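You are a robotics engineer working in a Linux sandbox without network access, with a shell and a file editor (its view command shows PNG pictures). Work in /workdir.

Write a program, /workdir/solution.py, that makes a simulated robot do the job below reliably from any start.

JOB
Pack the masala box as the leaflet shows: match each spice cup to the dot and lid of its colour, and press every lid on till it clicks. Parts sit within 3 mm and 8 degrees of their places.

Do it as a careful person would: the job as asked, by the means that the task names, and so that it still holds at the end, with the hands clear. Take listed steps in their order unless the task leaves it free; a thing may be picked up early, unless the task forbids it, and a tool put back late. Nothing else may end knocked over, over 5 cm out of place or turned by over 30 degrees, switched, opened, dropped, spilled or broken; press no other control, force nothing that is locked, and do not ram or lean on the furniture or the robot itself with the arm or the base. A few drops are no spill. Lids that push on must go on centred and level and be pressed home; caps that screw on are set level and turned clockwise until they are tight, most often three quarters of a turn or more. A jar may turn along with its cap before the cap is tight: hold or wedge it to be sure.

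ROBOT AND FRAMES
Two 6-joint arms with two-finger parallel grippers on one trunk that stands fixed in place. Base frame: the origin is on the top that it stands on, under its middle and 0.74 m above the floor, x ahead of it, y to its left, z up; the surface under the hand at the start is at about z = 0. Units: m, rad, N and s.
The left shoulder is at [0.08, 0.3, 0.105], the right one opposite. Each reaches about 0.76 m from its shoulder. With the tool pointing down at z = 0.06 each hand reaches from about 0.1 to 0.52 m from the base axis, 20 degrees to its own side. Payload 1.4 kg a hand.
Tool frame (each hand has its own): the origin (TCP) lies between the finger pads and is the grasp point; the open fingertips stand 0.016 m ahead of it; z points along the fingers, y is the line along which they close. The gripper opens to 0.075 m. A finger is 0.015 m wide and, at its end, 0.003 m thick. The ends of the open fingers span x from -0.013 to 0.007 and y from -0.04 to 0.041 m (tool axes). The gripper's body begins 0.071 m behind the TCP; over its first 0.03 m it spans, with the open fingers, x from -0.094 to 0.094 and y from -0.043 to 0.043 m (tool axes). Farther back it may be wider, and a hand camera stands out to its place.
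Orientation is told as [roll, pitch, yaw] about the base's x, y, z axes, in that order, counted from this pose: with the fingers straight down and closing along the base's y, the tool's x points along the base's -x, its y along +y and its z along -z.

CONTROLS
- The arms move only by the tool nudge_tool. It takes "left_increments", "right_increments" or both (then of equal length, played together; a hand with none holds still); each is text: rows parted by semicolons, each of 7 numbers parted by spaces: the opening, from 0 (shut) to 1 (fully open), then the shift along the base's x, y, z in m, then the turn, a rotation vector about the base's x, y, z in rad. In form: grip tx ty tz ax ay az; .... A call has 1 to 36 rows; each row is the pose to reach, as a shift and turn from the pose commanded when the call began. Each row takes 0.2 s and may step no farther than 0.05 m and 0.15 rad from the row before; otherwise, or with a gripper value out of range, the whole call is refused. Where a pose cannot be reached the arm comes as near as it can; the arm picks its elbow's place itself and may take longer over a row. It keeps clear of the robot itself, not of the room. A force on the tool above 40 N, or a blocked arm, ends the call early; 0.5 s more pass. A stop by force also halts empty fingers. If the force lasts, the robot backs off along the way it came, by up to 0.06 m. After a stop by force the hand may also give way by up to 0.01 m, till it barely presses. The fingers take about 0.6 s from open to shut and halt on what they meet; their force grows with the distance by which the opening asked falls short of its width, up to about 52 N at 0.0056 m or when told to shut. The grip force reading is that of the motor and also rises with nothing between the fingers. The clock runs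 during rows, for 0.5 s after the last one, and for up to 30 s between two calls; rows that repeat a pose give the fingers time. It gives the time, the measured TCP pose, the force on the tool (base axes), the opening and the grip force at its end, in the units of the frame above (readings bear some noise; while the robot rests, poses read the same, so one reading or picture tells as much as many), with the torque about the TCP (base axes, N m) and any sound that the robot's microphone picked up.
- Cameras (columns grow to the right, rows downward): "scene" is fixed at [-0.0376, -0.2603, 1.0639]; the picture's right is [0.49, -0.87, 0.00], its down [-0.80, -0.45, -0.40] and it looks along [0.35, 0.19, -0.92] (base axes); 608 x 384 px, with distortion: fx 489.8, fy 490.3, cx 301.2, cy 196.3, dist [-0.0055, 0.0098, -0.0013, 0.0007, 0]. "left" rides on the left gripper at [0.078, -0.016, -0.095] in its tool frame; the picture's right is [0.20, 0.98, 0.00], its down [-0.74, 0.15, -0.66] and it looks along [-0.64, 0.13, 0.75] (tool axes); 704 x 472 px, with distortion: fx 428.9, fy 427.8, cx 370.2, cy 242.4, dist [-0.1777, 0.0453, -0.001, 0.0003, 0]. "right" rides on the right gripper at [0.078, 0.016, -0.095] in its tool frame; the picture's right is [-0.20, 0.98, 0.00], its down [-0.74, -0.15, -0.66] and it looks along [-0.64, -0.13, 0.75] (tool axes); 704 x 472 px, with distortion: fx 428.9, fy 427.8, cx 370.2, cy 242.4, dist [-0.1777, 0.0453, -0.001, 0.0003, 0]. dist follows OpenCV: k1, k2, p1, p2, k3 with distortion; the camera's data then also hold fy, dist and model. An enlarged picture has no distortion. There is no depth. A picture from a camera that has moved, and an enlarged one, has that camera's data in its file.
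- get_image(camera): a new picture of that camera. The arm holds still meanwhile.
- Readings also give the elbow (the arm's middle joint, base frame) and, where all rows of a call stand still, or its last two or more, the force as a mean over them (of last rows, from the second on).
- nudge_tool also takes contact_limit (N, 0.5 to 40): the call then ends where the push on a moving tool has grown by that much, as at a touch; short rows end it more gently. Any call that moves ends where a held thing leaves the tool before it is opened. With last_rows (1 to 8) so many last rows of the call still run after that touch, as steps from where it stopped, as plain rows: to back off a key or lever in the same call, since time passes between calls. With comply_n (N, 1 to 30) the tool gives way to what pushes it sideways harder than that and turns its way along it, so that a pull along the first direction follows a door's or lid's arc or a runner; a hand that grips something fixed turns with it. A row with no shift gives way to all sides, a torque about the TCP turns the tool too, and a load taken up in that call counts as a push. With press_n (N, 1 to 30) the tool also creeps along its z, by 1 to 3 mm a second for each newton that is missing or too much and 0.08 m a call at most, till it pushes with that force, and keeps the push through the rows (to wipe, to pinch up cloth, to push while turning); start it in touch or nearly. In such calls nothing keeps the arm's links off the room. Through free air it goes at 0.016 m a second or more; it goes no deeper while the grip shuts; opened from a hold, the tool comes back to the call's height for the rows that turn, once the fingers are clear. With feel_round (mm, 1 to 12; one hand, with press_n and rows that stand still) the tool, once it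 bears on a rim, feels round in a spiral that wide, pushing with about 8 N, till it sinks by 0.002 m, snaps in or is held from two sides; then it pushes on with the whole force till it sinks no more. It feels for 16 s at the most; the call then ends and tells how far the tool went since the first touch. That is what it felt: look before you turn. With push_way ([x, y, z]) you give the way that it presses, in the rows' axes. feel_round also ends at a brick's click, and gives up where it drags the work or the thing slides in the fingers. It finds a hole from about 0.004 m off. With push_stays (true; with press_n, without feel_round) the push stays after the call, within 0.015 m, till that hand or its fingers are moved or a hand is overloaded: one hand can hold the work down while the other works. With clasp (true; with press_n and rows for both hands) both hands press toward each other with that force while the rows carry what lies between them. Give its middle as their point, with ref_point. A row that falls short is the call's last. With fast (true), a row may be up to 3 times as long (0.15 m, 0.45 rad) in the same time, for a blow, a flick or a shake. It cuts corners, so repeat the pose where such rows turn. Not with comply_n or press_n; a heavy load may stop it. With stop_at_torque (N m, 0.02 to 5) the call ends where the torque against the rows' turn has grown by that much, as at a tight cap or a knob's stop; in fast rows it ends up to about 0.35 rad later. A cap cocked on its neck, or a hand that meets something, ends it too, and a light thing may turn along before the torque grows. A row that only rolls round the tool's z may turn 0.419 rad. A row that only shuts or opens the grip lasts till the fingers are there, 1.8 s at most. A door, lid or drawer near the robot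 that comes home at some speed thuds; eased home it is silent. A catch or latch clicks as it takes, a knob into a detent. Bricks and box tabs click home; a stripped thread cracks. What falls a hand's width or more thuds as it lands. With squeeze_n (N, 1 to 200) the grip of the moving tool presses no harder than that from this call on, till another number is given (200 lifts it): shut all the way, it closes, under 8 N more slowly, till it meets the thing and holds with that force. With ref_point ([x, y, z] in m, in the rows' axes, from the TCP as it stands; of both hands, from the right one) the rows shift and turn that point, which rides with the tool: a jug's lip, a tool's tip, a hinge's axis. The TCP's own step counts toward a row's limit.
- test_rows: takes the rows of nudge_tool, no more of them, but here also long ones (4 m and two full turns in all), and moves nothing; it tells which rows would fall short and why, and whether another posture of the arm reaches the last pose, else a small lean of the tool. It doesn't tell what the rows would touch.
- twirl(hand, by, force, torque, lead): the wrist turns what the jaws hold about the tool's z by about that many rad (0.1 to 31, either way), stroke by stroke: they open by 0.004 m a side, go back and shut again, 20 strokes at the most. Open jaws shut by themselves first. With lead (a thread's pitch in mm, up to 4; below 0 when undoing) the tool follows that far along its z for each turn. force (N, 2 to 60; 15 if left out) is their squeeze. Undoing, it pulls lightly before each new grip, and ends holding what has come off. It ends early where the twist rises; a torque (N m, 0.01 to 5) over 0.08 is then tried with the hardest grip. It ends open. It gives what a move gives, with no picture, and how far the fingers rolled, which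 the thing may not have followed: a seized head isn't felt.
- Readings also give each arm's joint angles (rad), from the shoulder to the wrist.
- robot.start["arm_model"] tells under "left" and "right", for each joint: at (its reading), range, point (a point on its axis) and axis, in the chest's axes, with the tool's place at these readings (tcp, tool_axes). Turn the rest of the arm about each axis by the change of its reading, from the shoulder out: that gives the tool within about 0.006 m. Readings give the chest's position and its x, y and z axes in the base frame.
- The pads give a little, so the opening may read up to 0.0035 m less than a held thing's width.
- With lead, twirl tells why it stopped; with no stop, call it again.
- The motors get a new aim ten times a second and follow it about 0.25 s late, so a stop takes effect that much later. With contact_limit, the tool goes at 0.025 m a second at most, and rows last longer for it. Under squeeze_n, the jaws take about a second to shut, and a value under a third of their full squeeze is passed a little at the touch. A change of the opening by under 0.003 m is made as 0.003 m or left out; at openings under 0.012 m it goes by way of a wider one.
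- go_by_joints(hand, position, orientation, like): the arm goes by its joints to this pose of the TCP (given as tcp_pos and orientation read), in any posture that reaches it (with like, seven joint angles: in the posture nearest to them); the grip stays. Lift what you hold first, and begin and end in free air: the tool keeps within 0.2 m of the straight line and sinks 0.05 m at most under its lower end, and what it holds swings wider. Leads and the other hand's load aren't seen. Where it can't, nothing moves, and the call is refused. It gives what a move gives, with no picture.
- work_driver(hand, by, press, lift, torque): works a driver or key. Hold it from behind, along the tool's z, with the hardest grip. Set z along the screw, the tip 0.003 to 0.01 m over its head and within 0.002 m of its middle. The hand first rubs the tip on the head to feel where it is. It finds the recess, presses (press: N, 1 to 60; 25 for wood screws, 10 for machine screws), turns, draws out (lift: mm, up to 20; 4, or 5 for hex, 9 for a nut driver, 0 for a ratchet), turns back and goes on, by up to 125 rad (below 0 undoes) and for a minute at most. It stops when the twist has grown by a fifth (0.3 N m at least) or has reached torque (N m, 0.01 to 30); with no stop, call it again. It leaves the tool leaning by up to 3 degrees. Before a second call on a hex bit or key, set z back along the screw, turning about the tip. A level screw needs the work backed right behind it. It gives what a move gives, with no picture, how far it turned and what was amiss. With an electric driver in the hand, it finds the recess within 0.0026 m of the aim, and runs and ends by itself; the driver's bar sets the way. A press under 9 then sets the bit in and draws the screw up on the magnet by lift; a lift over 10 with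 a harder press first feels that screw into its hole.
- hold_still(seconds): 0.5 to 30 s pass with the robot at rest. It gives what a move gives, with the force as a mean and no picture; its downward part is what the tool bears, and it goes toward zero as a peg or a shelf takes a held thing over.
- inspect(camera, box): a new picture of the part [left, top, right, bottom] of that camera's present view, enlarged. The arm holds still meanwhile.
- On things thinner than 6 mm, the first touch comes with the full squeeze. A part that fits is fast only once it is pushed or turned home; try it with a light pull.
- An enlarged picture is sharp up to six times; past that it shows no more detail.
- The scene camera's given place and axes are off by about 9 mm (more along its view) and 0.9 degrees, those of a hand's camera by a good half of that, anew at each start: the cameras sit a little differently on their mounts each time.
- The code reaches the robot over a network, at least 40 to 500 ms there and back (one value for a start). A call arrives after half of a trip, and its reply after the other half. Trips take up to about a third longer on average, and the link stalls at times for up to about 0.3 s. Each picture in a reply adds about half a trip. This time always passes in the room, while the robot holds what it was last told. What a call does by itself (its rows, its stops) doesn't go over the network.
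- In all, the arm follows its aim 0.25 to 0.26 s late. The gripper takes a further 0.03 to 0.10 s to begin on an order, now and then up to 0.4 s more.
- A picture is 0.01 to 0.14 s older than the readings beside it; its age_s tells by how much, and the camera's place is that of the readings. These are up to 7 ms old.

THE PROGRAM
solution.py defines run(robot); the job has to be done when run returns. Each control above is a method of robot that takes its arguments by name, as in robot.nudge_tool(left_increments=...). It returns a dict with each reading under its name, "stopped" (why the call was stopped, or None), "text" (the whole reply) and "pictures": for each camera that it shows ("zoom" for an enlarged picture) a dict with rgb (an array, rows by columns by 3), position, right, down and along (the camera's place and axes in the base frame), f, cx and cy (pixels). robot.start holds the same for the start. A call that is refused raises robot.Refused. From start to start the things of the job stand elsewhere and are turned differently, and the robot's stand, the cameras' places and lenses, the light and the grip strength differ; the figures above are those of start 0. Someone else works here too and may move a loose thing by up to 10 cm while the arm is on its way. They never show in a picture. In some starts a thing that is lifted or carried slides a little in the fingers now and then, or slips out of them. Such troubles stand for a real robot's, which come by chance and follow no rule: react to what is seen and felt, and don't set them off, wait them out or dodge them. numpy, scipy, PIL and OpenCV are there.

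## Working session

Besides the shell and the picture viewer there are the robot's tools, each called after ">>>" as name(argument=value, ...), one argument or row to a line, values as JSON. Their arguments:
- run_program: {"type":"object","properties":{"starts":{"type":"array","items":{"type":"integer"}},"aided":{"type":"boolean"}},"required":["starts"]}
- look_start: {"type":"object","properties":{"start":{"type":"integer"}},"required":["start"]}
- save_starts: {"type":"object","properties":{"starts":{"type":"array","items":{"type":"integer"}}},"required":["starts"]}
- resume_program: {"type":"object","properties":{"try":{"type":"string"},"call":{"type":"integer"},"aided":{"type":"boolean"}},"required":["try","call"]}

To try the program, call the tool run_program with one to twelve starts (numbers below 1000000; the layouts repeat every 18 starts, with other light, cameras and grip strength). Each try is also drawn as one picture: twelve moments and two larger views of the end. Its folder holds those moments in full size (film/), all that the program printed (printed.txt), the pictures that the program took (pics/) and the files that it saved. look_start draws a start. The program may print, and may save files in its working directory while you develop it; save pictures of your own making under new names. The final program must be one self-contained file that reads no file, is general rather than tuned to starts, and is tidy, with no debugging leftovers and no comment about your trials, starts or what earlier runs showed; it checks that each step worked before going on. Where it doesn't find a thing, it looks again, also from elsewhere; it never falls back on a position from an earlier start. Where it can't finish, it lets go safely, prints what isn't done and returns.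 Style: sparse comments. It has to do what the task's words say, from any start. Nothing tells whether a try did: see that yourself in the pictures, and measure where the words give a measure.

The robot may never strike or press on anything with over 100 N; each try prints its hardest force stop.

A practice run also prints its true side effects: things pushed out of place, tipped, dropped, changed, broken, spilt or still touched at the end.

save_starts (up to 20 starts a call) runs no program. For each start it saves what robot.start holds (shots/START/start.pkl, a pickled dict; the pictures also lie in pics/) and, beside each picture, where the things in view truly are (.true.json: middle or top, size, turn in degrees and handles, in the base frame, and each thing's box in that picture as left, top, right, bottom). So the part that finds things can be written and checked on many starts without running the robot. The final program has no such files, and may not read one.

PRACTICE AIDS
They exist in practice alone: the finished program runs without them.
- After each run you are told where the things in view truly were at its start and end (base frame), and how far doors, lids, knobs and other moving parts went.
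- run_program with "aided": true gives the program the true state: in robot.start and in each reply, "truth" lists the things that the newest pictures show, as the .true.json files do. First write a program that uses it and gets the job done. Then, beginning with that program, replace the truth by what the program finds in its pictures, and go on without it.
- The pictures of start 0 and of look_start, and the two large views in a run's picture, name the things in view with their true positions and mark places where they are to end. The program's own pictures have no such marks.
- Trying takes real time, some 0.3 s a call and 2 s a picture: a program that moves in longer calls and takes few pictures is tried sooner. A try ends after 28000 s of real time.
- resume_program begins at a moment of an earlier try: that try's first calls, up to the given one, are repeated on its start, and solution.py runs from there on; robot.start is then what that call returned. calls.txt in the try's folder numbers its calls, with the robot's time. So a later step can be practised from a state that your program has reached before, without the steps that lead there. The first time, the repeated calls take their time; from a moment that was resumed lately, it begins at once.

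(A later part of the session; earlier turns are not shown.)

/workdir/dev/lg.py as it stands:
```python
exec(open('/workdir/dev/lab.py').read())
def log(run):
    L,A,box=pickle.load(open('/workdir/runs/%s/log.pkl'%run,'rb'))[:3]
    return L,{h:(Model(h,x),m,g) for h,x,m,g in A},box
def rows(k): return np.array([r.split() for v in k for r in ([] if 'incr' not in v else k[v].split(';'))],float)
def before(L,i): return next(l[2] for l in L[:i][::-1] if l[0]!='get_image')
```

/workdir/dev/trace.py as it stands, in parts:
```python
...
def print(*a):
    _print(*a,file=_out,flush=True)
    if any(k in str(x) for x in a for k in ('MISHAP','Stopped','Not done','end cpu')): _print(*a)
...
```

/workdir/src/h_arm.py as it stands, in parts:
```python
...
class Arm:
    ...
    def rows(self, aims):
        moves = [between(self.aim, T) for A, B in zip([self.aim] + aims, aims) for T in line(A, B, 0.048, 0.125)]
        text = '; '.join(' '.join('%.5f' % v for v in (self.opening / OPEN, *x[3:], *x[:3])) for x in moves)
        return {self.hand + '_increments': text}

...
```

>>> run_program(
  starts=[54,55,57,58,59,60,62,66,69,71,74,77],
)

```text
start 54: the program ran to its end; ended at 722 s after 455 calls; force stops 0; side effects: none; picture: runs/019_start54/film.png
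truly, at the start (base frame, m): turmeric cup middle [0.495, 0.119, 0.03], turned -111.0 degrees; chilli cup middle [0.354, 0.342, 0.026], turned 5.0 degrees; fennel cup middle [0.303, 0.238, 0.03], turned 50.0 degrees; salt cup middle [0.402, 0.075, 0.03], turned 14.0 degrees; mustard cup middle [0.534, 0.294, 0.03], turned -78.0 degrees; cumin cup middle [0.486, 0.22, 0.03], turned 98.0 degrees; coriander cup middle [0.205, 0.335, 0.025], turned 128.0 degrees; spice spoon middle [0.271, -0.43, 0.059], turned -90.0 degrees; spice cup lid middle [0.265, -0.07, 0.025], turned -90.0 degrees; spice cup lid middle [0.223, 0.141, 0.025], turned -78.0 degrees; spice cup lid middle [0.26, -0.21, 0.025], turned -131.0 degrees; spice cup lid middle [0.214, -0.405, 0.024], turned -172.0 degrees; spice cup lid middle [0.32, 0.093, 0.025], turned -172.0 degrees; spice cup lid middle [0.214, 0.237, 0.024], turned 101.0 degrees; spice cup lid middle [0.265, 0.018, 0.025], turned -90.0 degrees; masala box lid middle [0.428, -0.35, 0.042], turned -90.0 degrees
truly, at the end (base frame, m): turmeric cup middle [0.431, -0.069, 0.034], turned -132.0 degrees; chilli cup middle [0.431, -0.132, 0.034], turned -112.0 degrees; fennel cup middle [0.486, -0.101, 0.034], turned -22.0 degrees; salt cup middle [0.486, -0.037, 0.034], turned -2.0 degrees; mustard cup middle [0.431, -0.005, 0.034], turned -148.0 degrees; cumin cup middle [0.377, -0.037, 0.034], turned 98.0 degrees; coriander cup middle [0.376, -0.1, 0.034], turned -75.0 degrees; spice spoon middle [0.431, -0.191, 0.063], turned -89.0 degrees; spice cup lid middle [0.431, -0.069, 0.058], turned -108.0 degrees; spice cup lid middle [0.431, -0.132, 0.058], turned -122.0 degrees; spice cup lid middle [0.486, -0.101, 0.058], turned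 -130.0 degrees; spice cup lid middle [0.486, -0.037, 0.058], turned -20.0 degrees; spice cup lid middle [0.431, -0.005, 0.058], turned 169.0 degrees; spice cup lid middle [0.377, -0.037, 0.058], turned -62.0 degrees; spice cup lid middle [0.376, -0.1, 0.058], turned -116.0 degrees; masala box lid middle [0.431, -0.069, 0.073], turned -18.0 degrees
 472.4 #281 MISHAP ('lid', 'white') the robot is in its own way
 643.7 #384 MISHAP ('cover', None) it slipped out of the fingers
 722.4 end cpu 85 pics 106 calls 436 packed 16

start 55: the program ran to its end; ended at 795 s after 480 calls; force stops 0; side effects: none; picture: runs/019_start55/film.png
truly, at the start (base frame, m): turmeric cup middle [0.495, 0.0, 0.03], turned -90.0 degrees; chilli cup middle [0.4, 0.221, 0.03], turned 170.0 degrees; fennel cup middle [0.495, 0.09, 0.03], turned -90.0 degrees; salt cup middle [0.42, 0.007, 0.03], turned 30.0 degrees; mustard cup middle [0.539, 0.228, 0.03], turned 103.0 degrees; cumin cup middle [0.305, 0.0, 0.03], turned -90.0 degrees; coriander cup middle [0.405, 0.138, 0.03], turned 67.0 degrees; spice spoon middle [0.271, -0.53, 0.059], turned -90.0 degrees; spice cup lid middle [0.215, 0.001, 0.024], turned 61.0 degrees; spice cup lid middle [0.29, 0.09, 0.025], turned -90.0 degrees; spice cup lid middle [0.243, -0.346, 0.025], turned 180.0 degrees; spice cup lid middle [0.267, -0.465, 0.025], turned -90.0 degrees; spice cup lid middle [0.265, -0.26, 0.025], turned -90.0 degrees; spice cup lid middle [0.244, 0.185, 0.025], turned 57.0 degrees; spice cup lid middle [0.277, -0.114, 0.025], turned 31.0 degrees; masala box lid middle [0.428, -0.45, 0.042], turned -90.0 degrees
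truly, at the end (base frame, m): turmeric cup middle [0.43, -0.169, 0.034], turned -106.0 degrees; chilli cup middle [0.431, -0.232, 0.034], turned 111.0 degrees; fennel cup middle [0.486, -0.201, 0.034], turned -139.0 degrees; salt cup middle [0.486, -0.137, 0.034], turned 29.0 degrees; mustard cup middle [0.432, -0.107, 0.034], turned 76.0 degrees; spice cup lid middle [0.43, -0.169, 0.058], turned 17.0 degrees; spice cup lid middle [0.486, -0.201, 0.058], turned -143.0 degrees; spice cup lid middle [0.486, -0.137, 0.058], turned -74.0 degrees; spice cup lid middle [0.432, -0.107, 0.058], turned -75.0 degrees; spice cup lid middle [0.377, -0.138, 0.058], turned 16.0 degrees; spice cup lid middle [0.377, -0.201, 0.058], turned 9.0 degrees; masala box lid middle [0.431, -0.17, 0.073], turned -49.0 degrees; spice parts board middle [0.38, -0.17, 0.017], turned -90.0 degrees; masala box middle [0.431, -0.184, 0.032], turned -90.0 degrees
 334.0 #176 MISHAP ('cup', 'black') it slipped out of the fingers
 795.2 end cpu 91 pics 111 calls 462 packed 16

start 57: the program ran to its end; ended at 721 s after 500 calls; force stops 0; side effects: none; picture: runs/019_start57/film.png
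truly, at the start (base frame, m): turmeric cup middle [0.495, 0.15, 0.03], turned -90.0 degrees; chilli cup middle [0.204, 0.387, 0.025], turned 92.0 degrees; fennel cup middle [0.549, 0.316, 0.027], turned -167.0 degrees; salt cup middle [0.4, 0.15, 0.03], turned -90.0 degrees; mustard cup middle [0.285, 0.379, 0.03], turned -77.0 degrees; cumin cup middle [0.408, 0.375, 0.03], turned -87.0 degrees; coriander cup middle [0.4, 0.24, 0.03], turned -90.0 degrees; spice spoon middle [0.271, -0.38, 0.059], turned -90.0 degrees; spice cup lid middle [0.265, -0.02, 0.025], turned -90.0 degrees; spice cup lid middle [0.206, 0.181, 0.021], turned 60.0 degrees; spice cup lid middle [0.244, -0.258, 0.025], turned 78.0 degrees; spice cup lid middle [0.21, -0.39, 0.022], turned -18.0 degrees; spice cup lid middle [0.374, -0.208, 0.025], turned -79.0 degrees; spice cup lid middle [0.305, 0.236, 0.025], turned -95.0 degrees; spice cup lid middle [0.207, 0.089, 0.021], turned -10.0 degrees; masala box lid middle [0.409, -0.399, 0.042], turned 94.0 degrees
truly, at the end (base frame, m): turmeric cup middle [0.432, -0.018, 0.034], turned -113.0 degrees; chilli cup middle [0.431, -0.081, 0.034], turned -110.0 degrees; fennel cup middle [0.486, -0.05, 0.034], turned 37.0 degrees; salt cup middle [0.487, 0.013, 0.034], turned -88.0 degrees; mustard cup middle [0.432, 0.044, 0.034], turned -163.0 degrees; cumin cup middle [0.377, 0.013, 0.034], turned -103.0 degrees; coriander cup middle [0.377, -0.049, 0.034], turned -78.0 degrees; spice spoon middle [0.432, -0.141, 0.063], turned -89.0 degrees; spice cup lid middle [0.432, -0.018, 0.058], turned -107.0 degrees; spice cup lid middle [0.431, -0.081, 0.058], turned 19.0 degrees; spice cup lid middle [0.486, -0.05, 0.058], turned 111.0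 degrees; spice cup lid middle [0.487, 0.013, 0.058], turned 136.0 degrees; spice cup lid middle [0.432, 0.044, 0.058], turned -53.0 degrees; spice cup lid middle [0.377, 0.013, 0.058], turned -94.0 degrees; masala box lid middle [0.431, -0.019, 0.073], turned 146.0 degrees; ghee pot middle [0.205, -0.875, 0.021], turned -90.0 degrees
 573.3 #372 MISHAP ('lid', 'blue') it slipped out of the fingers
 720.8 end cpu 88 pics 115 calls 482 packed 16

start 58: the program ran to its end; ended at 658 s after 460 calls; force stops 0; side effects: none; picture: runs/019_start58/film.png
truly, at the start (base frame, m): turmeric cup middle [0.479, 0.091, 0.03], turned -170.0 degrees; chilli cup middle [0.421, 0.327, 0.03], turned -94.0 degrees; fennel cup middle [0.495, 0.19, 0.03], turned -90.0 degrees; salt cup middle [0.4, 0.1, 0.03], turned -90.0 degrees; mustard cup middle [0.528, 0.259, 0.03], turned 8.0 degrees; cumin cup middle [0.298, 0.157, 0.03], turned 89.0 degrees; coriander cup middle [0.21, 0.106, 0.027], turned 121.0 degrees; spice spoon middle [0.271, -0.43, 0.059], turned -90.0 degrees; spice cup lid middle [0.267, -0.047, 0.025], turned -93.0 degrees; spice cup lid middle [0.401, 0.19, 0.025], turned -44.0 degrees; spice cup lid middle [0.214, -0.241, 0.023], turned -160.0 degrees; spice cup lid middle [0.262, -0.373, 0.025], turned 5.0 degrees; spice cup lid middle [0.265, -0.16, 0.025], turned -90.0 degrees; spice cup lid middle [0.273, 0.336, 0.024], turned -58.0 degrees; spice cup lid middle [0.206, 0.239, 0.021], turned 20.0 degrees; masala box lid middle [0.463, -0.449, 0.04], turned -162.0 degrees
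truly, at the end (base frame, m): turmeric cup middle [0.432, -0.069, 0.034], turned 172.0 degrees; chilli cup middle [0.432, -0.134, 0.034], turned -159.0 degrees; fennel cup middle [0.486, -0.103, 0.034], turned 134.0 degrees; salt cup middle [0.487, -0.038, 0.034], turned -99.0 degrees; mustard cup middle [0.432, -0.006, 0.034], turned -59.0 degrees; cumin cup middle [0.378, -0.038, 0.034], turned 14.0 degrees; coriander cup middle [0.378, -0.101, 0.034], turned 107.0 degrees; spice spoon middle [0.432, -0.191, 0.063], turned -90.0 degrees; spice cup lid middle [0.432, -0.069, 0.058], turned -112.0 degrees; spice cup lid middle [0.432, -0.134, 0.058], turned -76.0 degrees; spice cup lid middle [0.486, -0.103, 0.058], turned -11.0 degrees; spice cup lid middle [0.487, -0.038, 0.058], turned 114.0 degrees; spice cup lid middle [0.432, -0.006, 0.058], turned -87.0 degrees; spice cup lid middle [0.378, -0.038, 0.058], turned -119.0 degrees; spice cup lid middle [0.378, -0.101, 0.058], turned -75.0 degrees; masala box lid middle [0.432, -0.07, 0.073], turned -110.0 degrees
 658.4 end cpu 89 pics 106 calls 443 packed 16

start 59: the program ran to its end; ended at 265 s after 154 calls; force stops 0; side effects: db chilli is still touched; picture: runs/019_start59/film.png
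truly, at the start (base frame, m): turmeric cup middle [0.495, 0.05, 0.03], turned -90.0 degrees; chilli cup middle [0.433, 0.257, 0.03], turned -50.0 degrees; fennel cup middle [0.204, 0.113, 0.025], turned -141.0 degrees; salt cup middle [0.413, 0.056, 0.03], turned 115.0 degrees; mustard cup middle [0.538, 0.256, 0.03], turned 5.0 degrees; cumin cup middle [0.319, 0.122, 0.03], turned 107.0 degrees; coriander cup middle [0.4, 0.14, 0.03], turned -90.0 degrees; spice cup lid middle [0.265, -0.12, 0.025], turned -90.0 degrees; spice cup lid middle [0.503, 0.16, 0.025], turned -16.0 degrees; spice cup lid middle [0.265, -0.3, 0.025], turned -90.0 degrees; spice cup lid middle [0.21, -0.521, 0.019], turned 91.0 degrees; spice cup lid middle [0.265, -0.21, 0.025], turned -90.0 degrees; spice cup lid middle [0.247, 0.208, 0.025], turned -89.0 degrees; spice cup lid middle [0.278, -0.011, 0.025], turned 100.0 degrees; masala box lid middle [0.428, -0.4, 0.042], turned -90.0 degrees; masala box middle [0.43, -0.134, 0.032], turned -90.0 degrees
truly, at the end (base frame, m): turmeric cup middle [0.431, -0.12, 0.034], turned -103.0 degrees; chilli cup middle [0.1, 0.01, 0.115], turned -79.0 degrees; fennel cup middle [0.204, 0.113, 0.025], turned -141.0 degrees; salt cup middle [0.413, 0.056, 0.03], turned 115.0 degrees; mustard cup middle [0.538, 0.256, 0.03], turned 5.0 degrees; cumin cup middle [0.319, 0.122, 0.03], turned 107.0 degrees; coriander cup middle [0.4, 0.14, 0.03], turned -90.0 degrees; spice cup lid middle [0.265, -0.12, 0.025], turned -90.0 degrees; spice cup lid middle [0.503, 0.16, 0.025], turned -16.0 degrees; spice cup lid middle [0.265, -0.3, 0.025], turned -90.0 degrees; spice cup lid middle [0.265, -0.21, 0.025], turned -90.0 degrees; spice cup lid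 middle [0.247, 0.208, 0.025], turned -89.0 degrees; spice cup lid middle [0.278, -0.011, 0.025], turned 100.0 degrees; masala box lid middle [0.428, -0.4, 0.042], turned -90.0 degrees; spice parts board middle [0.38, -0.12, 0.017], turned -90.0 degrees; masala box middle [0.43, -0.134, 0.032], turned -90.0 degrees
s no free way
 200.6 #117 MISHAP ('cup', 'red') there is no free way
 200.6 #118 MISHAP ('cup', 'red') there is no free way
 200.6 #119 MISHAP ('cup', 'red') there is no free way
 200.6 #120 MISHAP ('cup', 'red') there is no free way
 200.6 #121 MISHAP ('cup', 'red') there is no free way
 200.6 #122 MISHAP ('cup', 'red') there is no free way
 200.6 #123 MISHAP ('cup', 'red') there is no free way
 200.6 #124 MISHAP ('cup', 'red') there is no free way
 200.6 #125 MISHAP ('cup', 'red') there is no free way
 200.6 #126 MISHAP ('cup', 'red') there is no free way
 200.6 #127 MISHAP ('cup', 'red') there is no free way
 200.6 #128 MISHAP ('cup', 'red') there is no free way
 200.6 #129 MISHAP ('cup', 'red') there is no free way
 200.6 #130 MISHAP ('cup', 'red') there is no free way
 200.6 #131 MISHAP ('cup', 'red') there is no free way
 200.6 #132 MISHAP ('cup', 'red') there is no free way
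 200.6 #133 MISHAP ('cup', 'red') there is no free way
 200.6 #134 MISHAP ('cup', 'red') there is no free way
 200.6 #135 MISHAP ('cup', 'red') there is no free way
 200.6 #136 MISHAP ('cup', 'red') there is no free way
 200.6 #137 MISHAP ('cup', 'red') there is no free way
 200.6 #138 MISHAP ('cup', 'red') there is no free way
 200.6 #139 MISHAP ('cup', 'red') there is no free way
 200.6 #140 MISHAP ('cup', 'red') there is no free way
 200.6 #141 MISHAP ('cup', 'red') there is no free way
 200.6 #142 MISHAP ('cup', 'red') there is no free way
 200.6 #143 MISHAP ('cup', 'red') there is no free way
Not done: the red cup, the green cup, the white cup, the black cup, the blue cup, the orange cup, the yellow lid, the red lid, the green lid, the white lid, the black lid, the blue lid, the orange lid, the glass lid, the spoon. Stopped because of the red cup: there is no free way; the green cup: there is no free way; the white cup: there is no free way; the black cup: there is no free way; the blue cup: there is no free way; the orange cup: there is no free way.
 200.6 #144 MISHAP ('cup', 'red') there is no free way
 200.6 #145 MISHAP ('cup', 'red') there is no free way
 200.6 #146 MISHAP ('cup', 'red') there is no free way
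 200.6 #146 MISHAP ('cup', 'red') a move was refused (the rows must be a list of 1 to 36 entries)
 200.6 #147 MISHAP ('cup', 'red') there is no free way
 200.6 #148 MISHAP ('cup', 'red') there is no free way
 200.6 #149 MISHAP ('cup', 'red') there is no free way
Not done: the hands are not clear, as there is no free way.
 200.6 end cpu 122 pics 73 calls 149 packed 1

start 60: the program ran to its end; ended at 619 s after 425 calls; force stops 0; side effects: none; picture: runs/019_start60/film.png
truly, at the start (base frame, m): turmeric cup middle [0.445, 0.05, 0.03], turned -90.0 degrees; chilli cup middle [0.35, 0.23, 0.03], turned -90.0 degrees; fennel cup middle [0.445, 0.14, 0.03], turned -90.0 degrees; salt cup middle [0.35, 0.05, 0.03], turned -90.0 degrees; mustard cup middle [0.456, 0.275, 0.03], turned -141.0 degrees; cumin cup middle [0.255, 0.05, 0.03], turned -90.0 degrees; coriander cup middle [0.377, 0.157, 0.03], turned 97.0 degrees; spice cup lid middle [0.215, -0.12, 0.025], turned -90.0 degrees; spice cup lid middle [0.217, 0.135, 0.025], turned 106.0 degrees; spice cup lid middle [0.215, -0.3, 0.025], turned -90.0 degrees; spice cup lid middle [0.222, -0.384, 0.025], turned 8.0 degrees; spice cup lid middle [0.217, -0.199, 0.025], turned 77.0 degrees; spice cup lid middle [0.242, 0.272, 0.025], turned 124.0 degrees; spice cup lid middle [0.159, -0.014, 0.022], turned -32.0 degrees; masala box lid middle [0.378, -0.4, 0.042], turned -90.0 degrees; masala box middle [0.38, -0.134, 0.032], turned -90.0 degrees
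truly, at the end (base frame, m): turmeric cup middle [0.381, -0.119, 0.034], turned -110.0 degrees; chilli cup middle [0.38, -0.182, 0.034], turned -144.0 degrees; fennel cup middle [0.436, -0.152, 0.034], turned 121.0 degrees; salt cup middle [0.436, -0.089, 0.034], turned -100.0 degrees; mustard cup middle [0.382, -0.057, 0.034], turned 157.0 degrees; cumin cup middle [0.327, -0.088, 0.034], turned -46.0 degrees; coriander cup middle [0.326, -0.151, 0.034], turned 71.0 degrees; spice spoon middle [0.382, -0.24, 0.063], turned -90.0 degrees; spice cup lid middle [0.381, -0.119, 0.058], turned -110.0 degrees; spice cup lid middle [0.38, -0.182, 0.058], turned 56.0 degrees; spice cup lid middle [0.436, -0.152, 0.058], turned -40.0 degrees; spice cup lid middle [0.436, -0.089, 0.058], turned 84.0 degrees; spice cup lid middle [0.382, -0.057, 0.058], turned 94.0 degrees; spice cup lid middle [0.327, -0.088, 0.058], turned 55.0 degrees; spice cup lid middle [0.326, -0.151, 0.058], turned -61.0 degrees; masala box lid middle [0.381, -0.12, 0.073], turned -44.0 degrees
 619.1 end cpu 81 pics 100 calls 408 packed 16

start 62: the program ran to its end; ended at 616 s after 431 calls; force stops 0; side effects: none; picture: runs/019_start62/film.png
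truly, at the start (base frame, m): turmeric cup middle [0.495, 0.4, 0.03], turned -90.0 degrees; chilli cup middle [0.4, 0.58, 0.03], turned -90.0 degrees; fennel cup middle [0.495, 0.49, 0.03], turned -90.0 degrees; salt cup middle [0.4, 0.4, 0.03], turned -90.0 degrees; mustard cup middle [0.495, 0.58, 0.03], turned -90.0 degrees; cumin cup middle [0.203, 0.509, 0.025], turned 76.0 degrees; coriander cup middle [0.407, 0.51, 0.03], turned 5.0 degrees; spice spoon middle [0.271, -0.13, 0.059], turned -90.0 degrees; spice cup lid middle [0.249, 0.291, 0.025], turned 49.0 degrees; spice cup lid middle [0.313, 0.478, 0.025], turned -172.0 degrees; spice cup lid middle [0.265, 0.05, 0.025], turned -90.0 degrees; spice cup lid middle [0.228, -0.029, 0.025], turned 1.0 degrees; spice cup lid middle [0.273, 0.151, 0.025], turned 83.0 degrees; spice cup lid middle [0.313, 0.588, 0.025], turned -98.0 degrees; spice cup lid middle [0.207, 0.398, 0.021], turned 80.0 degrees; masala box lid middle [0.448, -0.119, 0.042], turned 6.0 degrees
truly, at the end (base frame, m): turmeric cup middle [0.434, 0.229, 0.034], turned -113.0 degrees; chilli cup middle [0.434, 0.166, 0.034], turned 131.0 degrees; fennel cup middle [0.488, 0.197, 0.034], turned -127.0 degrees; salt cup middle [0.488, 0.26, 0.034], turned -59.0 degrees; mustard cup middle [0.434, 0.291, 0.034], turned 167.0 degrees; cumin cup middle [0.379, 0.26, 0.034], turned 15.0 degrees; spice spoon middle [0.434, 0.108, 0.063], turned -91.0 degrees; spice cup lid middle [0.434, 0.229, 0.058], turned 22.0 degrees; spice cup lid middle [0.434, 0.166, 0.058], turned 130.0 degrees; spice cup lid middle [0.488, 0.197, 0.058], turned -51.0 degrees; spice cup lid middle [0.488, 0.26, 0.058], turned 61.0 degrees; spice cup lid middle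 [0.434, 0.291, 0.058], turned 116.0 degrees; spice cup lid middle [0.379, 0.26, 0.058], turned -150.0 degrees; spice cup lid middle [0.379, 0.197, 0.058], turned 71.0 degrees; masala box lid middle [0.433, 0.229, 0.073], turned 43.0 degrees; ghee pot middle [0.205, -0.625, 0.021], turned -90.0 degrees
 616.3 end cpu 75 pics 97 calls 415 packed 16

start 66: the program ran to its end; ended at 623 s after 458 calls; force stops 0; side effects: none; picture: runs/019_start66/film.png
truly, at the start (base frame, m): turmeric cup middle [0.495, 0.0, 0.03], turned -90.0 degrees; chilli cup middle [0.422, 0.171, 0.03], turned 161.0 degrees; fennel cup middle [0.505, 0.123, 0.03], turned -10.0 degrees; salt cup middle [0.405, -0.013, 0.03], turned -141.0 degrees; mustard cup middle [0.516, 0.246, 0.025], turned 116.0 degrees; cumin cup middle [0.305, 0.0, 0.03], turned -90.0 degrees; coriander cup middle [0.425, 0.094, 0.03], turned 91.0 degrees; spice spoon middle [0.271, -0.53, 0.059], turned -90.0 degrees; spice cup lid middle [0.235, -0.18, 0.025], turned 1.0 degrees; spice cup lid middle [0.229, 0.105, 0.025], turned 101.0 degrees; spice cup lid middle [0.265, -0.35, 0.025], turned -90.0 degrees; spice cup lid middle [0.249, -0.435, 0.025], turned 114.0 degrees; spice cup lid middle [0.221, -0.27, 0.025], turned 115.0 degrees; spice cup lid middle [0.289, 0.224, 0.025], turned -167.0 degrees; masala box lid middle [0.427, -0.531, 0.042], turned 80.0 degrees; masala box middle [0.43, -0.184, 0.032], turned -90.0 degrees
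truly, at the end (base frame, m): turmeric cup middle [0.432, -0.169, 0.034], turned -106.0 degrees; chilli cup middle [0.432, -0.232, 0.034], turned -162.0 degrees; fennel cup middle [0.486, -0.2, 0.034], turned -160.0 degrees; salt cup middle [0.486, -0.137, 0.034], turned -141.0 degrees; mustard cup middle [0.431, -0.105, 0.034], turned 27.0 degrees; spice spoon middle [0.433, -0.289, 0.063], turned -89.0 degrees; spice cup lid middle [0.432, -0.169, 0.058], turned -17.0 degrees; spice cup lid middle [0.486, -0.2, 0.058], turned -62.0 degrees; spice cup lid middle [0.486, -0.137, 0.058], turned 162.0 degrees; spice cup lid middle [0.431, -0.105, 0.058], turned 162.0 degrees; spice cup lid middle [0.378, -0.138, 0.058], turned 154.0 degrees; masala box lid middle [0.431, -0.169, 0.073], turned 133.0 degrees; spice parts board middle [0.38, -0.17, 0.017], turned -90.0 degrees; masala box middle [0.431, -0.184, 0.032], turned -90.0 degrees
 268.9 #160 MISHAP ('cup', 'black') it slipped out of the fingers
 622.8 end cpu 90 pics 107 calls 440 packed 16

start 69: the program ran to its end; ended at 638 s after 439 calls; force stops 0; side effects: none; picture: runs/019_start69/film.png
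truly, at the start (base frame, m): turmeric cup middle [0.482, 0.011, 0.03], turned 138.0 degrees; chilli cup middle [0.332, 0.015, 0.03], turned -93.0 degrees; fennel cup middle [0.475, 0.156, 0.03], turned 154.0 degrees; salt cup middle [0.4, 0.0, 0.03], turned -90.0 degrees; mustard cup middle [0.21, 0.123, 0.027], turned 5.0 degrees; cumin cup middle [0.257, -0.003, 0.03], turned -80.0 degrees; coriander cup middle [0.4, 0.09, 0.03], turned -90.0 degrees; spice cup lid middle [0.265, -0.17, 0.025], turned -90.0 degrees; spice cup lid middle [0.309, 0.111, 0.025], turned 131.0 degrees; spice cup lid middle [0.367, -0.357, 0.025], turned -73.0 degrees; spice cup lid middle [0.227, -0.464, 0.025], turned -29.0 degrees; spice cup lid middle [0.265, -0.26, 0.025], turned -90.0 degrees; spice cup lid middle [0.244, 0.238, 0.022], turned -158.0 degrees; spice cup lid middle [0.25, -0.09, 0.025], turned 111.0 degrees; masala box lid middle [0.432, -0.538, 0.042], turned -5.0 degrees; masala box middle [0.43, -0.184, 0.032], turned -90.0 degrees
truly, at the end (base frame, m): turmeric cup middle [0.432, -0.171, 0.034], turned 121.0 degrees; chilli cup middle [0.432, -0.234, 0.034], turned -41.0 degrees; fennel cup middle [0.486, -0.203, 0.034], turned 16.0 degrees; salt cup middle [0.486, -0.14, 0.034], turned -74.0 degrees; mustard cup middle [0.432, -0.107, 0.034], turned 72.0 degrees; cumin cup middle [0.377, -0.139, 0.034], turned -139.0 degrees; coriander cup middle [0.377, -0.202, 0.034], turned -111.0 degrees; spice spoon middle [0.433, -0.292, 0.063], turned -90.0 degrees; spice cup lid middle [0.432, -0.171, 0.058], turned -102.0 degrees; spice cup lid middle [0.432, -0.234, 0.058], turned 82.0 degrees; spice cup lid middle [0.486, -0.203, 0.058], turned -50.0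 degrees; spice cup lid middle [0.486, -0.14, 0.058], turned -16.0 degrees; spice cup lid middle [0.432, -0.107, 0.058], turned -75.0 degrees; spice cup lid middle [0.377, -0.139, 0.058], turned -161.0 degrees; spice cup lid middle [0.377, -0.202, 0.058], turned 82.0 degrees; masala box lid middle [0.431, -0.17, 0.073], turned 47.0 degrees
 209.3 #121 MISHAP ('cup', 'white') no hand reaches it
 637.6 end cpu 93 pics 105 calls 422 packed 16

start 71: the program ran to its end; ended at 906 s after 508 calls; force stops 0; side effects: none; picture: runs/019_start71/film.png
truly, at the start (base frame, m): turmeric cup middle [0.495, 0.1, 0.03], turned -90.0 degrees; chilli cup middle [0.37, 0.315, 0.03], turned -77.0 degrees; fennel cup middle [0.503, 0.201, 0.03], turned 110.0 degrees; salt cup middle [0.412, 0.121, 0.03], turned -173.0 degrees; mustard cup middle [0.419, 0.221, 0.03], turned -82.0 degrees; cumin cup middle [0.305, 0.1, 0.03], turned -90.0 degrees; coriander cup middle [0.328, 0.188, 0.03], turned 7.0 degrees; spice spoon middle [0.271, -0.43, 0.059], turned -90.0 degrees; spice cup lid middle [0.208, 0.003, 0.022], turned 85.0 degrees; spice cup lid middle [0.221, 0.189, 0.025], turned -108.0 degrees; spice cup lid middle [0.395, -0.265, 0.025], turned -162.0 degrees; spice cup lid middle [0.287, -0.256, 0.025], turned 157.0 degrees; spice cup lid middle [0.284, 0.32, 0.025], turned -82.0 degrees; spice cup lid middle [0.269, -0.159, 0.025], turned 53.0 degrees; masala box lid middle [0.448, -0.438, 0.041], turned -5.0 degrees; masala box middle [0.43, -0.084, 0.032], turned -90.0 degrees
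truly, at the end (base frame, m): turmeric cup middle [0.431, -0.07, 0.034], turned -111.0 degrees; chilli cup middle [0.432, -0.132, 0.034], turned -114.0 degrees; fennel cup middle [0.486, -0.102, 0.034], turned -42.0 degrees; salt cup middle [0.487, -0.038, 0.034], turned -142.0 degrees; mustard cup middle [0.432, -0.007, 0.034], turned -139.0 degrees; cumin cup middle [0.377, -0.039, 0.034], turned -156.0 degrees; coriander cup middle [0.377, -0.102, 0.034], turned -25.0 degrees; spice spoon middle [0.433, -0.192, 0.063], turned -88.0 degrees; spice cup lid middle [0.431, -0.07, 0.058], turned 55.0 degrees; spice cup lid middle [0.432, -0.132, 0.058], turned -155.0 degrees; spice cup lid middle [0.486, -0.102, 0.058], turned -143.0 degrees; spice cup lid middle [0.487, -0.038, 0.058], turned -27.0 degrees; spice cup lid middle [0.432, -0.007, 0.058], turned -175.0 degrees; spice cup lid middle [0.377, -0.039, 0.058], turned -136.0 degrees; spice cup lid middle [0.377, -0.102, 0.058], turned 50.0 degrees; masala box lid middle [0.431, -0.07, 0.073], turned 49.0 degrees
 159.2 #66 MISHAP ('cup', 'red') it slipped out of the fingers
 308.7 #145 MISHAP ('cup', 'white') the hand does not get there
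 413.3 #204 MISHAP ('cup', 'blue') it slipped out of the fingers
 905.9 end cpu 93 pics 115 calls 488 packed 16

start 74: the program ran to its end; ended at 737 s after 485 calls; force stops 0; side effects: none; picture: runs/019_start74/film.png
truly, at the start (base frame, m): turmeric cup middle [0.45, 0.129, 0.03], turned 11.0 degrees; chilli cup middle [0.341, 0.393, 0.026], turned -153.0 degrees; fennel cup middle [0.433, 0.219, 0.03], turned 79.0 degrees; salt cup middle [0.363, 0.138, 0.03], turned 89.0 degrees; mustard cup middle [0.472, 0.302, 0.03], turned -134.0 degrees; cumin cup middle [0.16, 0.241, 0.027], turned 4.0 degrees; coriander cup middle [0.252, 0.258, 0.03], turned 169.0 degrees; spice spoon middle [0.221, -0.38, 0.059], turned -90.0 degrees; spice cup lid middle [0.186, -0.013, 0.025], turned -11.0 degrees; spice cup lid middle [0.172, 0.161, 0.025], turned 176.0 degrees; spice cup lid middle [0.157, -0.21, 0.021], turned -143.0 degrees; spice cup lid middle [0.19, -0.312, 0.025], turned -2.0 degrees; spice cup lid middle [0.215, -0.11, 0.025], turned -90.0 degrees; spice cup lid middle [0.187, 0.366, 0.024], turned -42.0 degrees; spice cup lid middle [0.215, 0.068, 0.025], turned -90.0 degrees; masala box lid middle [0.378, -0.3, 0.042], turned -90.0 degrees
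truly, at the end (base frame, m): turmeric cup middle [0.382, -0.02, 0.034], turned -22.0 degrees; chilli cup middle [0.382, -0.084, 0.034], turned 82.0 degrees; fennel cup middle [0.436, -0.053, 0.034], turned 81.0 degrees; salt cup middle [0.436, 0.012, 0.034], turned 82.0 degrees; mustard cup middle [0.382, 0.042, 0.034], turned 157.0 degrees; cumin cup middle [0.327, 0.011, 0.034], turned 27.0 degrees; coriander cup middle [0.327, -0.051, 0.034], turned 177.0 degrees; spice spoon middle [0.381, -0.142, 0.063], turned -90.0 degrees; spice cup lid middle [0.382, -0.02, 0.058], turned 10.0 degrees; spice cup lid middle [0.382, -0.084, 0.058], turned 135.0 degrees; spice cup lid middle [0.436, -0.053, 0.058], turned -6.0 degrees; spice cup lid middle [0.436, 0.012, 0.058], turned 56.0 degrees; spice cup lid middle [0.382, 0.042, 0.058], turned -60.0 degrees; spice cup lid middle [0.327, 0.011, 0.058], turned -74.0 degrees; spice cup lid middle [0.327, -0.051, 0.058], turned -87.0 degrees; masala box lid middle [0.381, -0.02, 0.073], turned -49.0 degrees
 505.3 #313 MISHAP ('lid', 'white') the robot is in its own way
 736.5 end cpu 89 pics 114 calls 466 packed 16

start 77: the program ran to its end; ended at 670 s after 451 calls; force stops 0; side effects: none; picture: runs/019_start77/film.png
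truly, at the start (base frame, m): turmeric cup middle [0.495, 0.05, 0.03], turned -90.0 degrees; chilli cup middle [0.433, 0.257, 0.03], turned -50.0 degrees; fennel cup middle [0.204, 0.113, 0.025], turned -141.0 degrees; salt cup middle [0.413, 0.056, 0.03], turned 115.0 degrees; mustard cup middle [0.538, 0.256, 0.03], turned 5.0 degrees; cumin cup middle [0.319, 0.122, 0.03], turned 107.0 degrees; coriander cup middle [0.4, 0.14, 0.03], turned -90.0 degrees; spice spoon middle [0.271, -0.48, 0.059], turned -90.0 degrees; spice cup lid middle [0.503, 0.16, 0.025], turned -16.0 degrees; spice cup lid middle [0.265, -0.3, 0.025], turned -90.0 degrees; spice cup lid middle [0.21, -0.521, 0.019], turned 91.0 degrees; spice cup lid middle [0.265, -0.21, 0.025], turned -90.0 degrees; spice cup lid middle [0.247, 0.208, 0.025], turned -89.0 degrees; spice cup lid middle [0.278, -0.011, 0.025], turned 100.0 degrees; masala box lid middle [0.428, -0.4, 0.042], turned -90.0 degrees; masala box middle [0.43, -0.134, 0.032], turned -90.0 degrees
truly, at the end (base frame, m): turmeric cup middle [0.432, -0.12, 0.034], turned -103.0 degrees; chilli cup middle [0.432, -0.183, 0.034], turned -116.0 degrees; fennel cup middle [0.486, -0.151, 0.034], turned 164.0 degrees; salt cup middle [0.486, -0.088, 0.034], turned 115.0 degrees; mustard cup middle [0.432, -0.056, 0.034], turned -63.0 degrees; cumin cup middle [0.377, -0.089, 0.034], turned 41.0 degrees; coriander cup middle [0.377, -0.152, 0.034], turned -117.0 degrees; spice spoon middle [0.431, -0.242, 0.063], turned -89.0 degrees; spice cup lid middle [0.432, -0.12, 0.058], turned -107.0 degrees; spice cup lid middle [0.432, -0.183, 0.058], turned -63.0 degrees; spice cup lid middle [0.486, -0.151, 0.058], turned -59.0 degrees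; spice cup lid middle [0.486, -0.088, 0.058], turned 172.0 degrees; spice cup lid middle [0.432, -0.056, 0.058], turned -79.0 degrees; spice cup lid middle [0.377, -0.089, 0.058], turned -132.0 degrees; spice cup lid middle [0.377, -0.152, 0.058], turned 71.0 degrees; masala box lid middle [0.431, -0.12, 0.073], turned -50.0 degrees
 670.0 end cpu 91 pics 104 calls 433 packed 16
```

```bash
cd /workdir; sed -n "/PLAN ('cup', 'red'/,\$p" runs/019_start59/trace.txt | head -24 | cut -c1-200; cat > tmp/a.py <<'E'
exec(open('/workdir/dev/rp.py').read())
L,A,box=log('019_start59')
for i,l in enumerate(L[55:85],56):
    if l[0]!='get_image': h=list(l[1])[0].split('_')[0]; print(i,h,len(rows(l[1])),np.array(l[2][h+'_tcp_pos']),np.array(l[2][h+'_orientation']),np.array(l[2][h+'_joint angles']),l[2]['stopped'])
E
python tmp/a.py; grep -B7 -A3 "does not get there" runs/019_start71/trace.txt | cut -c1-220;  grep -B3 -A5 "no hand reaches" runs/019_start69/trace.txt | cut -c1-200
```

```text
 122.0 PLAN ('cup', 'red') [423.8 255.5  10.7] t0 2.5 left [13.  0. -7.] [163.8  16.1   0. ]
 127.7 #63 observe ('cup', 'red') ('q0.71 s1.00 p0.75', [422.4, 257.5, 11.2], 0)
 134.6 #68   settled [ 0.5 -0.2 -1.1] [-5.7  0.8  2.2]
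 136.4 #69 {'squeeze_n': 25} None [] [ 4.  -0.8  1.5] w 50.8 21.9
 137.6 #71 load cup q0.76 s0.81 p0.63 pt [ 2.1  0.1 -1.1] lean [13.1 -0.5] w 50.8
 142.0 #73 load cup q0.75 s0.81 p0.61 pt [ 2.2  0.1 -1.1] lean [13.1 -0.4] w 50.8
 144.3 #75 load cup q0.75 s0.81 p0.60 pt [ 2.1  0.1 -1.1] lean [13.1 -0.4] w 50.8
 146.5 #76 {'contact_limit': 12} None [] [-1.   0.5  0.4] w 50.8 22.2
 146.5   lowered, left 1.4
 149.0 PLAN ('cup', 'red') [163.8  16.1   0. ] t0 0.4 right [13.  0. 72.] None
 159.9 #83 observe ('cup', 'red') ('q0.75 s0.82 p0.64', [165.6, 15.1, -0.5], 0)
 164.1 #85   settled [ 0.3 -0.4  0.2] [ 0.1  2.3 -1. ]
 165.9 #86 {'squeeze_n': 25} None [] [-1.  -2.   0.6] w 50.8 23.3
 167.1 #88 load cup q0.69 s0.79 p0.48 pt [-0.6 -0.3 -1.7] lean [11.3 -0.1] w 50.8
 169.7 #89 {} stopped in row 5 (right hand): the held thing left the tool; the commanded pose is now the measured one [] [-0.4 -0.3  0.2] w 16.3 0.1
 169.7 #89 MISHAP ('cup', 'red') it slipped out of the fingers
 173.2 box q0.72 s0.93 p4.34 3 [ 1.3  0.9 -0.4  2.2  0.8 -0.1]
 177.0 #94 observe ('cup', 'red') ('q0.66 s0.66 p0.45', [92.8, 8.1, 2.1], 2)
 177.0 PLAN ('cup', 'red') [92.8  8.1  2.1] t2 1.8 right [ 26.   0. 184.] None
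 186.2 #97 observe ('cup', 'red') ('q0.70 s0.75 p0.61', [91.5, 9.3, 0.1], 2)
 190.6 #100   settled [-0.3  0.2 -0.3] [2.8 0.6 0.8]
 192.4 #101 {'squeeze_n': 25} None [] [ 0.5 -0.1  0.2] w 51.2 24.6
 193.6 #103 load cup q0.65 s0.79 p0.52 pt [ 0.2 -0.1 -1.1] lean [25.9 -0.1] w 51.2
 193.6 #103 MISHAP ('cup', 'red') there is no free way
56 right 2 [ 0.43 -0.11  0.06] [ 0.04 -0.54  0.41] [0.46 0.25 0.   1.85 0.5  1.56 0.05] None
57 right 3 [ 0.43 -0.11  0.08] [ 0.04 -0.54  0.41] [0.46 0.23 0.   1.8  0.56 1.56 0.04] None
58 right 3 [ 0.41 -0.12  0.11] [ 0.04 -0.54  0.41] [0.46 0.15 0.   1.77 0.67 1.56 0.04] None
60 right 5 [ 0.42 -0.12  0.15] [ 0.04 -0.54  0.41] [0.46 0.15 0.   1.62 0.83 1.56 0.04] None
61 right 12 [ 0.27 -0.48  0.17] [ 0.   -0.22 -0.73] [-0.72 -0.01  0.    1.62  1.3   1.57  0.02] None
62 left 8 [0.42 0.26 0.1 ] [-0.01 -0.27 -0.12] [ 0.11  0.25  0.    1.62  0.99  1.56 -0.01] None
64 left 3 [0.43 0.26 0.06] [-0.01 -0.27 -0.13] [ 0.12  0.31  0.    1.7   0.86  1.56 -0.01] None
65 left 3 [0.43 0.26 0.04] [-0.01 -0.27 -0.13] [ 0.11  0.35  0.    1.72  0.8   1.56 -0.02] None
66 left 1 [0.43 0.26 0.04] [-0.01 -0.27 -0.13] [ 0.11  0.35  0.    1.72  0.8   1.56 -0.02] None
67 left 1 [0.43 0.26 0.04] [-0.01 -0.27 -0.13] [ 0.11  0.35  0.    1.72  0.8   1.56 -0.02] None
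68 left 1 [0.43 0.26 0.04] [-0.01 -0.27 -0.12] [ 0.11  0.35  0.    1.72  0.8   1.55 -0.02] None
69 left 2 [0.43 0.26 0.05] [-0.01 -0.27 -0.13] [ 0.11  0.35  0.    1.72  0.8   1.55 -0.02] None
70 left 3 [0.43 0.26 0.06] [-0.01 -0.27 -0.13] [ 0.11  0.33  0.    1.68  0.86  1.55 -0.02] None
72 left 17 [0.17 0.   0.12] [-0.03 -0.28 -1.22] [ 1.21  0.07  0.    1.77  1.03  1.54 -0.01] None
74 left 7 [0.17 0.01 0.06] [-0.02 -0.28 -1.22] [ 1.2   0.11  0.    1.98  0.78  1.54 -0.02] None
76 left 7 [0.17 0.01 0.04] [-0.03 -0.28 -1.22] [ 1.2   0.12  0.    2.04  0.69  1.54 -0.02] None
77 left 2 [0.17 0.01 0.04] [-0.03 -0.28 -1.22] [ 1.21  0.12  0.    2.04  0.69  1.54 -0.02] None
78 left 3 [0.17 0.   0.06] [-0.02 -0.28 -1.22] [ 1.2   0.1   0.    1.98  0.78  1.54 -0.02] None
79 left 18 [0.32 0.41 0.16] [-0.01 -0.21  0.37] [-0.39  0.02  0.    1.66  1.25  1.56 -0.02] None
80 left 3 [0.27 0.48 0.17] [-0.   -0.2   0.69] [-0.71  0.01  0.    1.62  1.32  1.57 -0.02] None
81 right 18 [0.16 0.02 0.1 ] [ 0.03 -0.31  1.2 ] [1.26 0.12 0.   1.77 0.94 1.56 0.06] None
82 right 2 [0.16 0.02 0.1 ] [ 0.03 -0.31  1.2 ] [1.26 0.12 0.   1.8  0.91 1.56 0.06] None
84 right 3 [0.16 0.03 0.06] [ 0.03 -0.3   1.2 ] [1.26 0.18 0.   1.88 0.78 1.56 0.05] None
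85 right 3 [0.16 0.03 0.04] [ 0.03 -0.31  1.2 ] [1.25 0.22 0.   1.92 0.7  1.55 0.05] None
 287.2 #133 {'contact_limit': 12} None [] [3.9 2.2 2.4] w 51.0 24.1
 287.2   lowered, left 0.7
 292.1 box q0.55 s0.47 p0.92 1 [-5.2  1.4  3.6 -0.9  1.  -0. ]
 292.1 #137 SITS ('cup', 'green') q0.51 s0.86 p0.33 [-0.9  0.4  0.4] tilt [-0.3  0.3  0. ]
 295.2 PLAN ('cup', 'white') [394.4 123.5  12.8] t2 1.6 right [26.  0. 52.] None
 298.5 #140 observe ('cup', 'white') ('q0.71 s1.00 p0.81', [395.9, 123.0, 10.7], 0)
 308.7 #145   settled [-0.4 -1.4 -3.2] [-6.7  7.  -0.2]
 308.7 #145 MISHAP ('cup', 'white') the hand does not get there
 313.6 box q0.67 s0.91 p4.38 3 [ 0.8 -0.4 -0.6  1.5  0.8  0.4]
 313.6 PLAN ('cup', 'white') [395.9 123.1  10.7] t0 1.8 right [32.  0. 22.] None
 317.3 #150 observe ('cup', 'white') ('q0.72 s1.00 p0.85', [395.7, 121.9, 11.1], 0)
 207.0 box q0.56 s0.46 p1.16 1 [-5.4  3.8  1.  -0.5 -0.1  0.4]
 207.0 #120 SITS ('cup', 'green') q0.47 s0.87 p0.30 [-0.2 -0.9 -0.1] tilt [-0.2  0.1 -0. ]
 209.3 PLAN ('cup', 'white') [ 572.3 -313.8   12.1] t2 inf left [ -45.    0. -160.] None
 209.3 #121 MISHAP ('cup', 'white') no hand reaches it
 211.5 box q0.65 s0.94 p4.15 1 [-0.6  2.3  4.6 -0.1 -0.4  0.4]
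 214.7 #125 observe ('cup', 'white') None
 217.6 #127 observe ('cup', 'white') None
 222.0 #129 observe ('cup', 'white') None
 229.3 #132 observe ('cup', 'white') None
```

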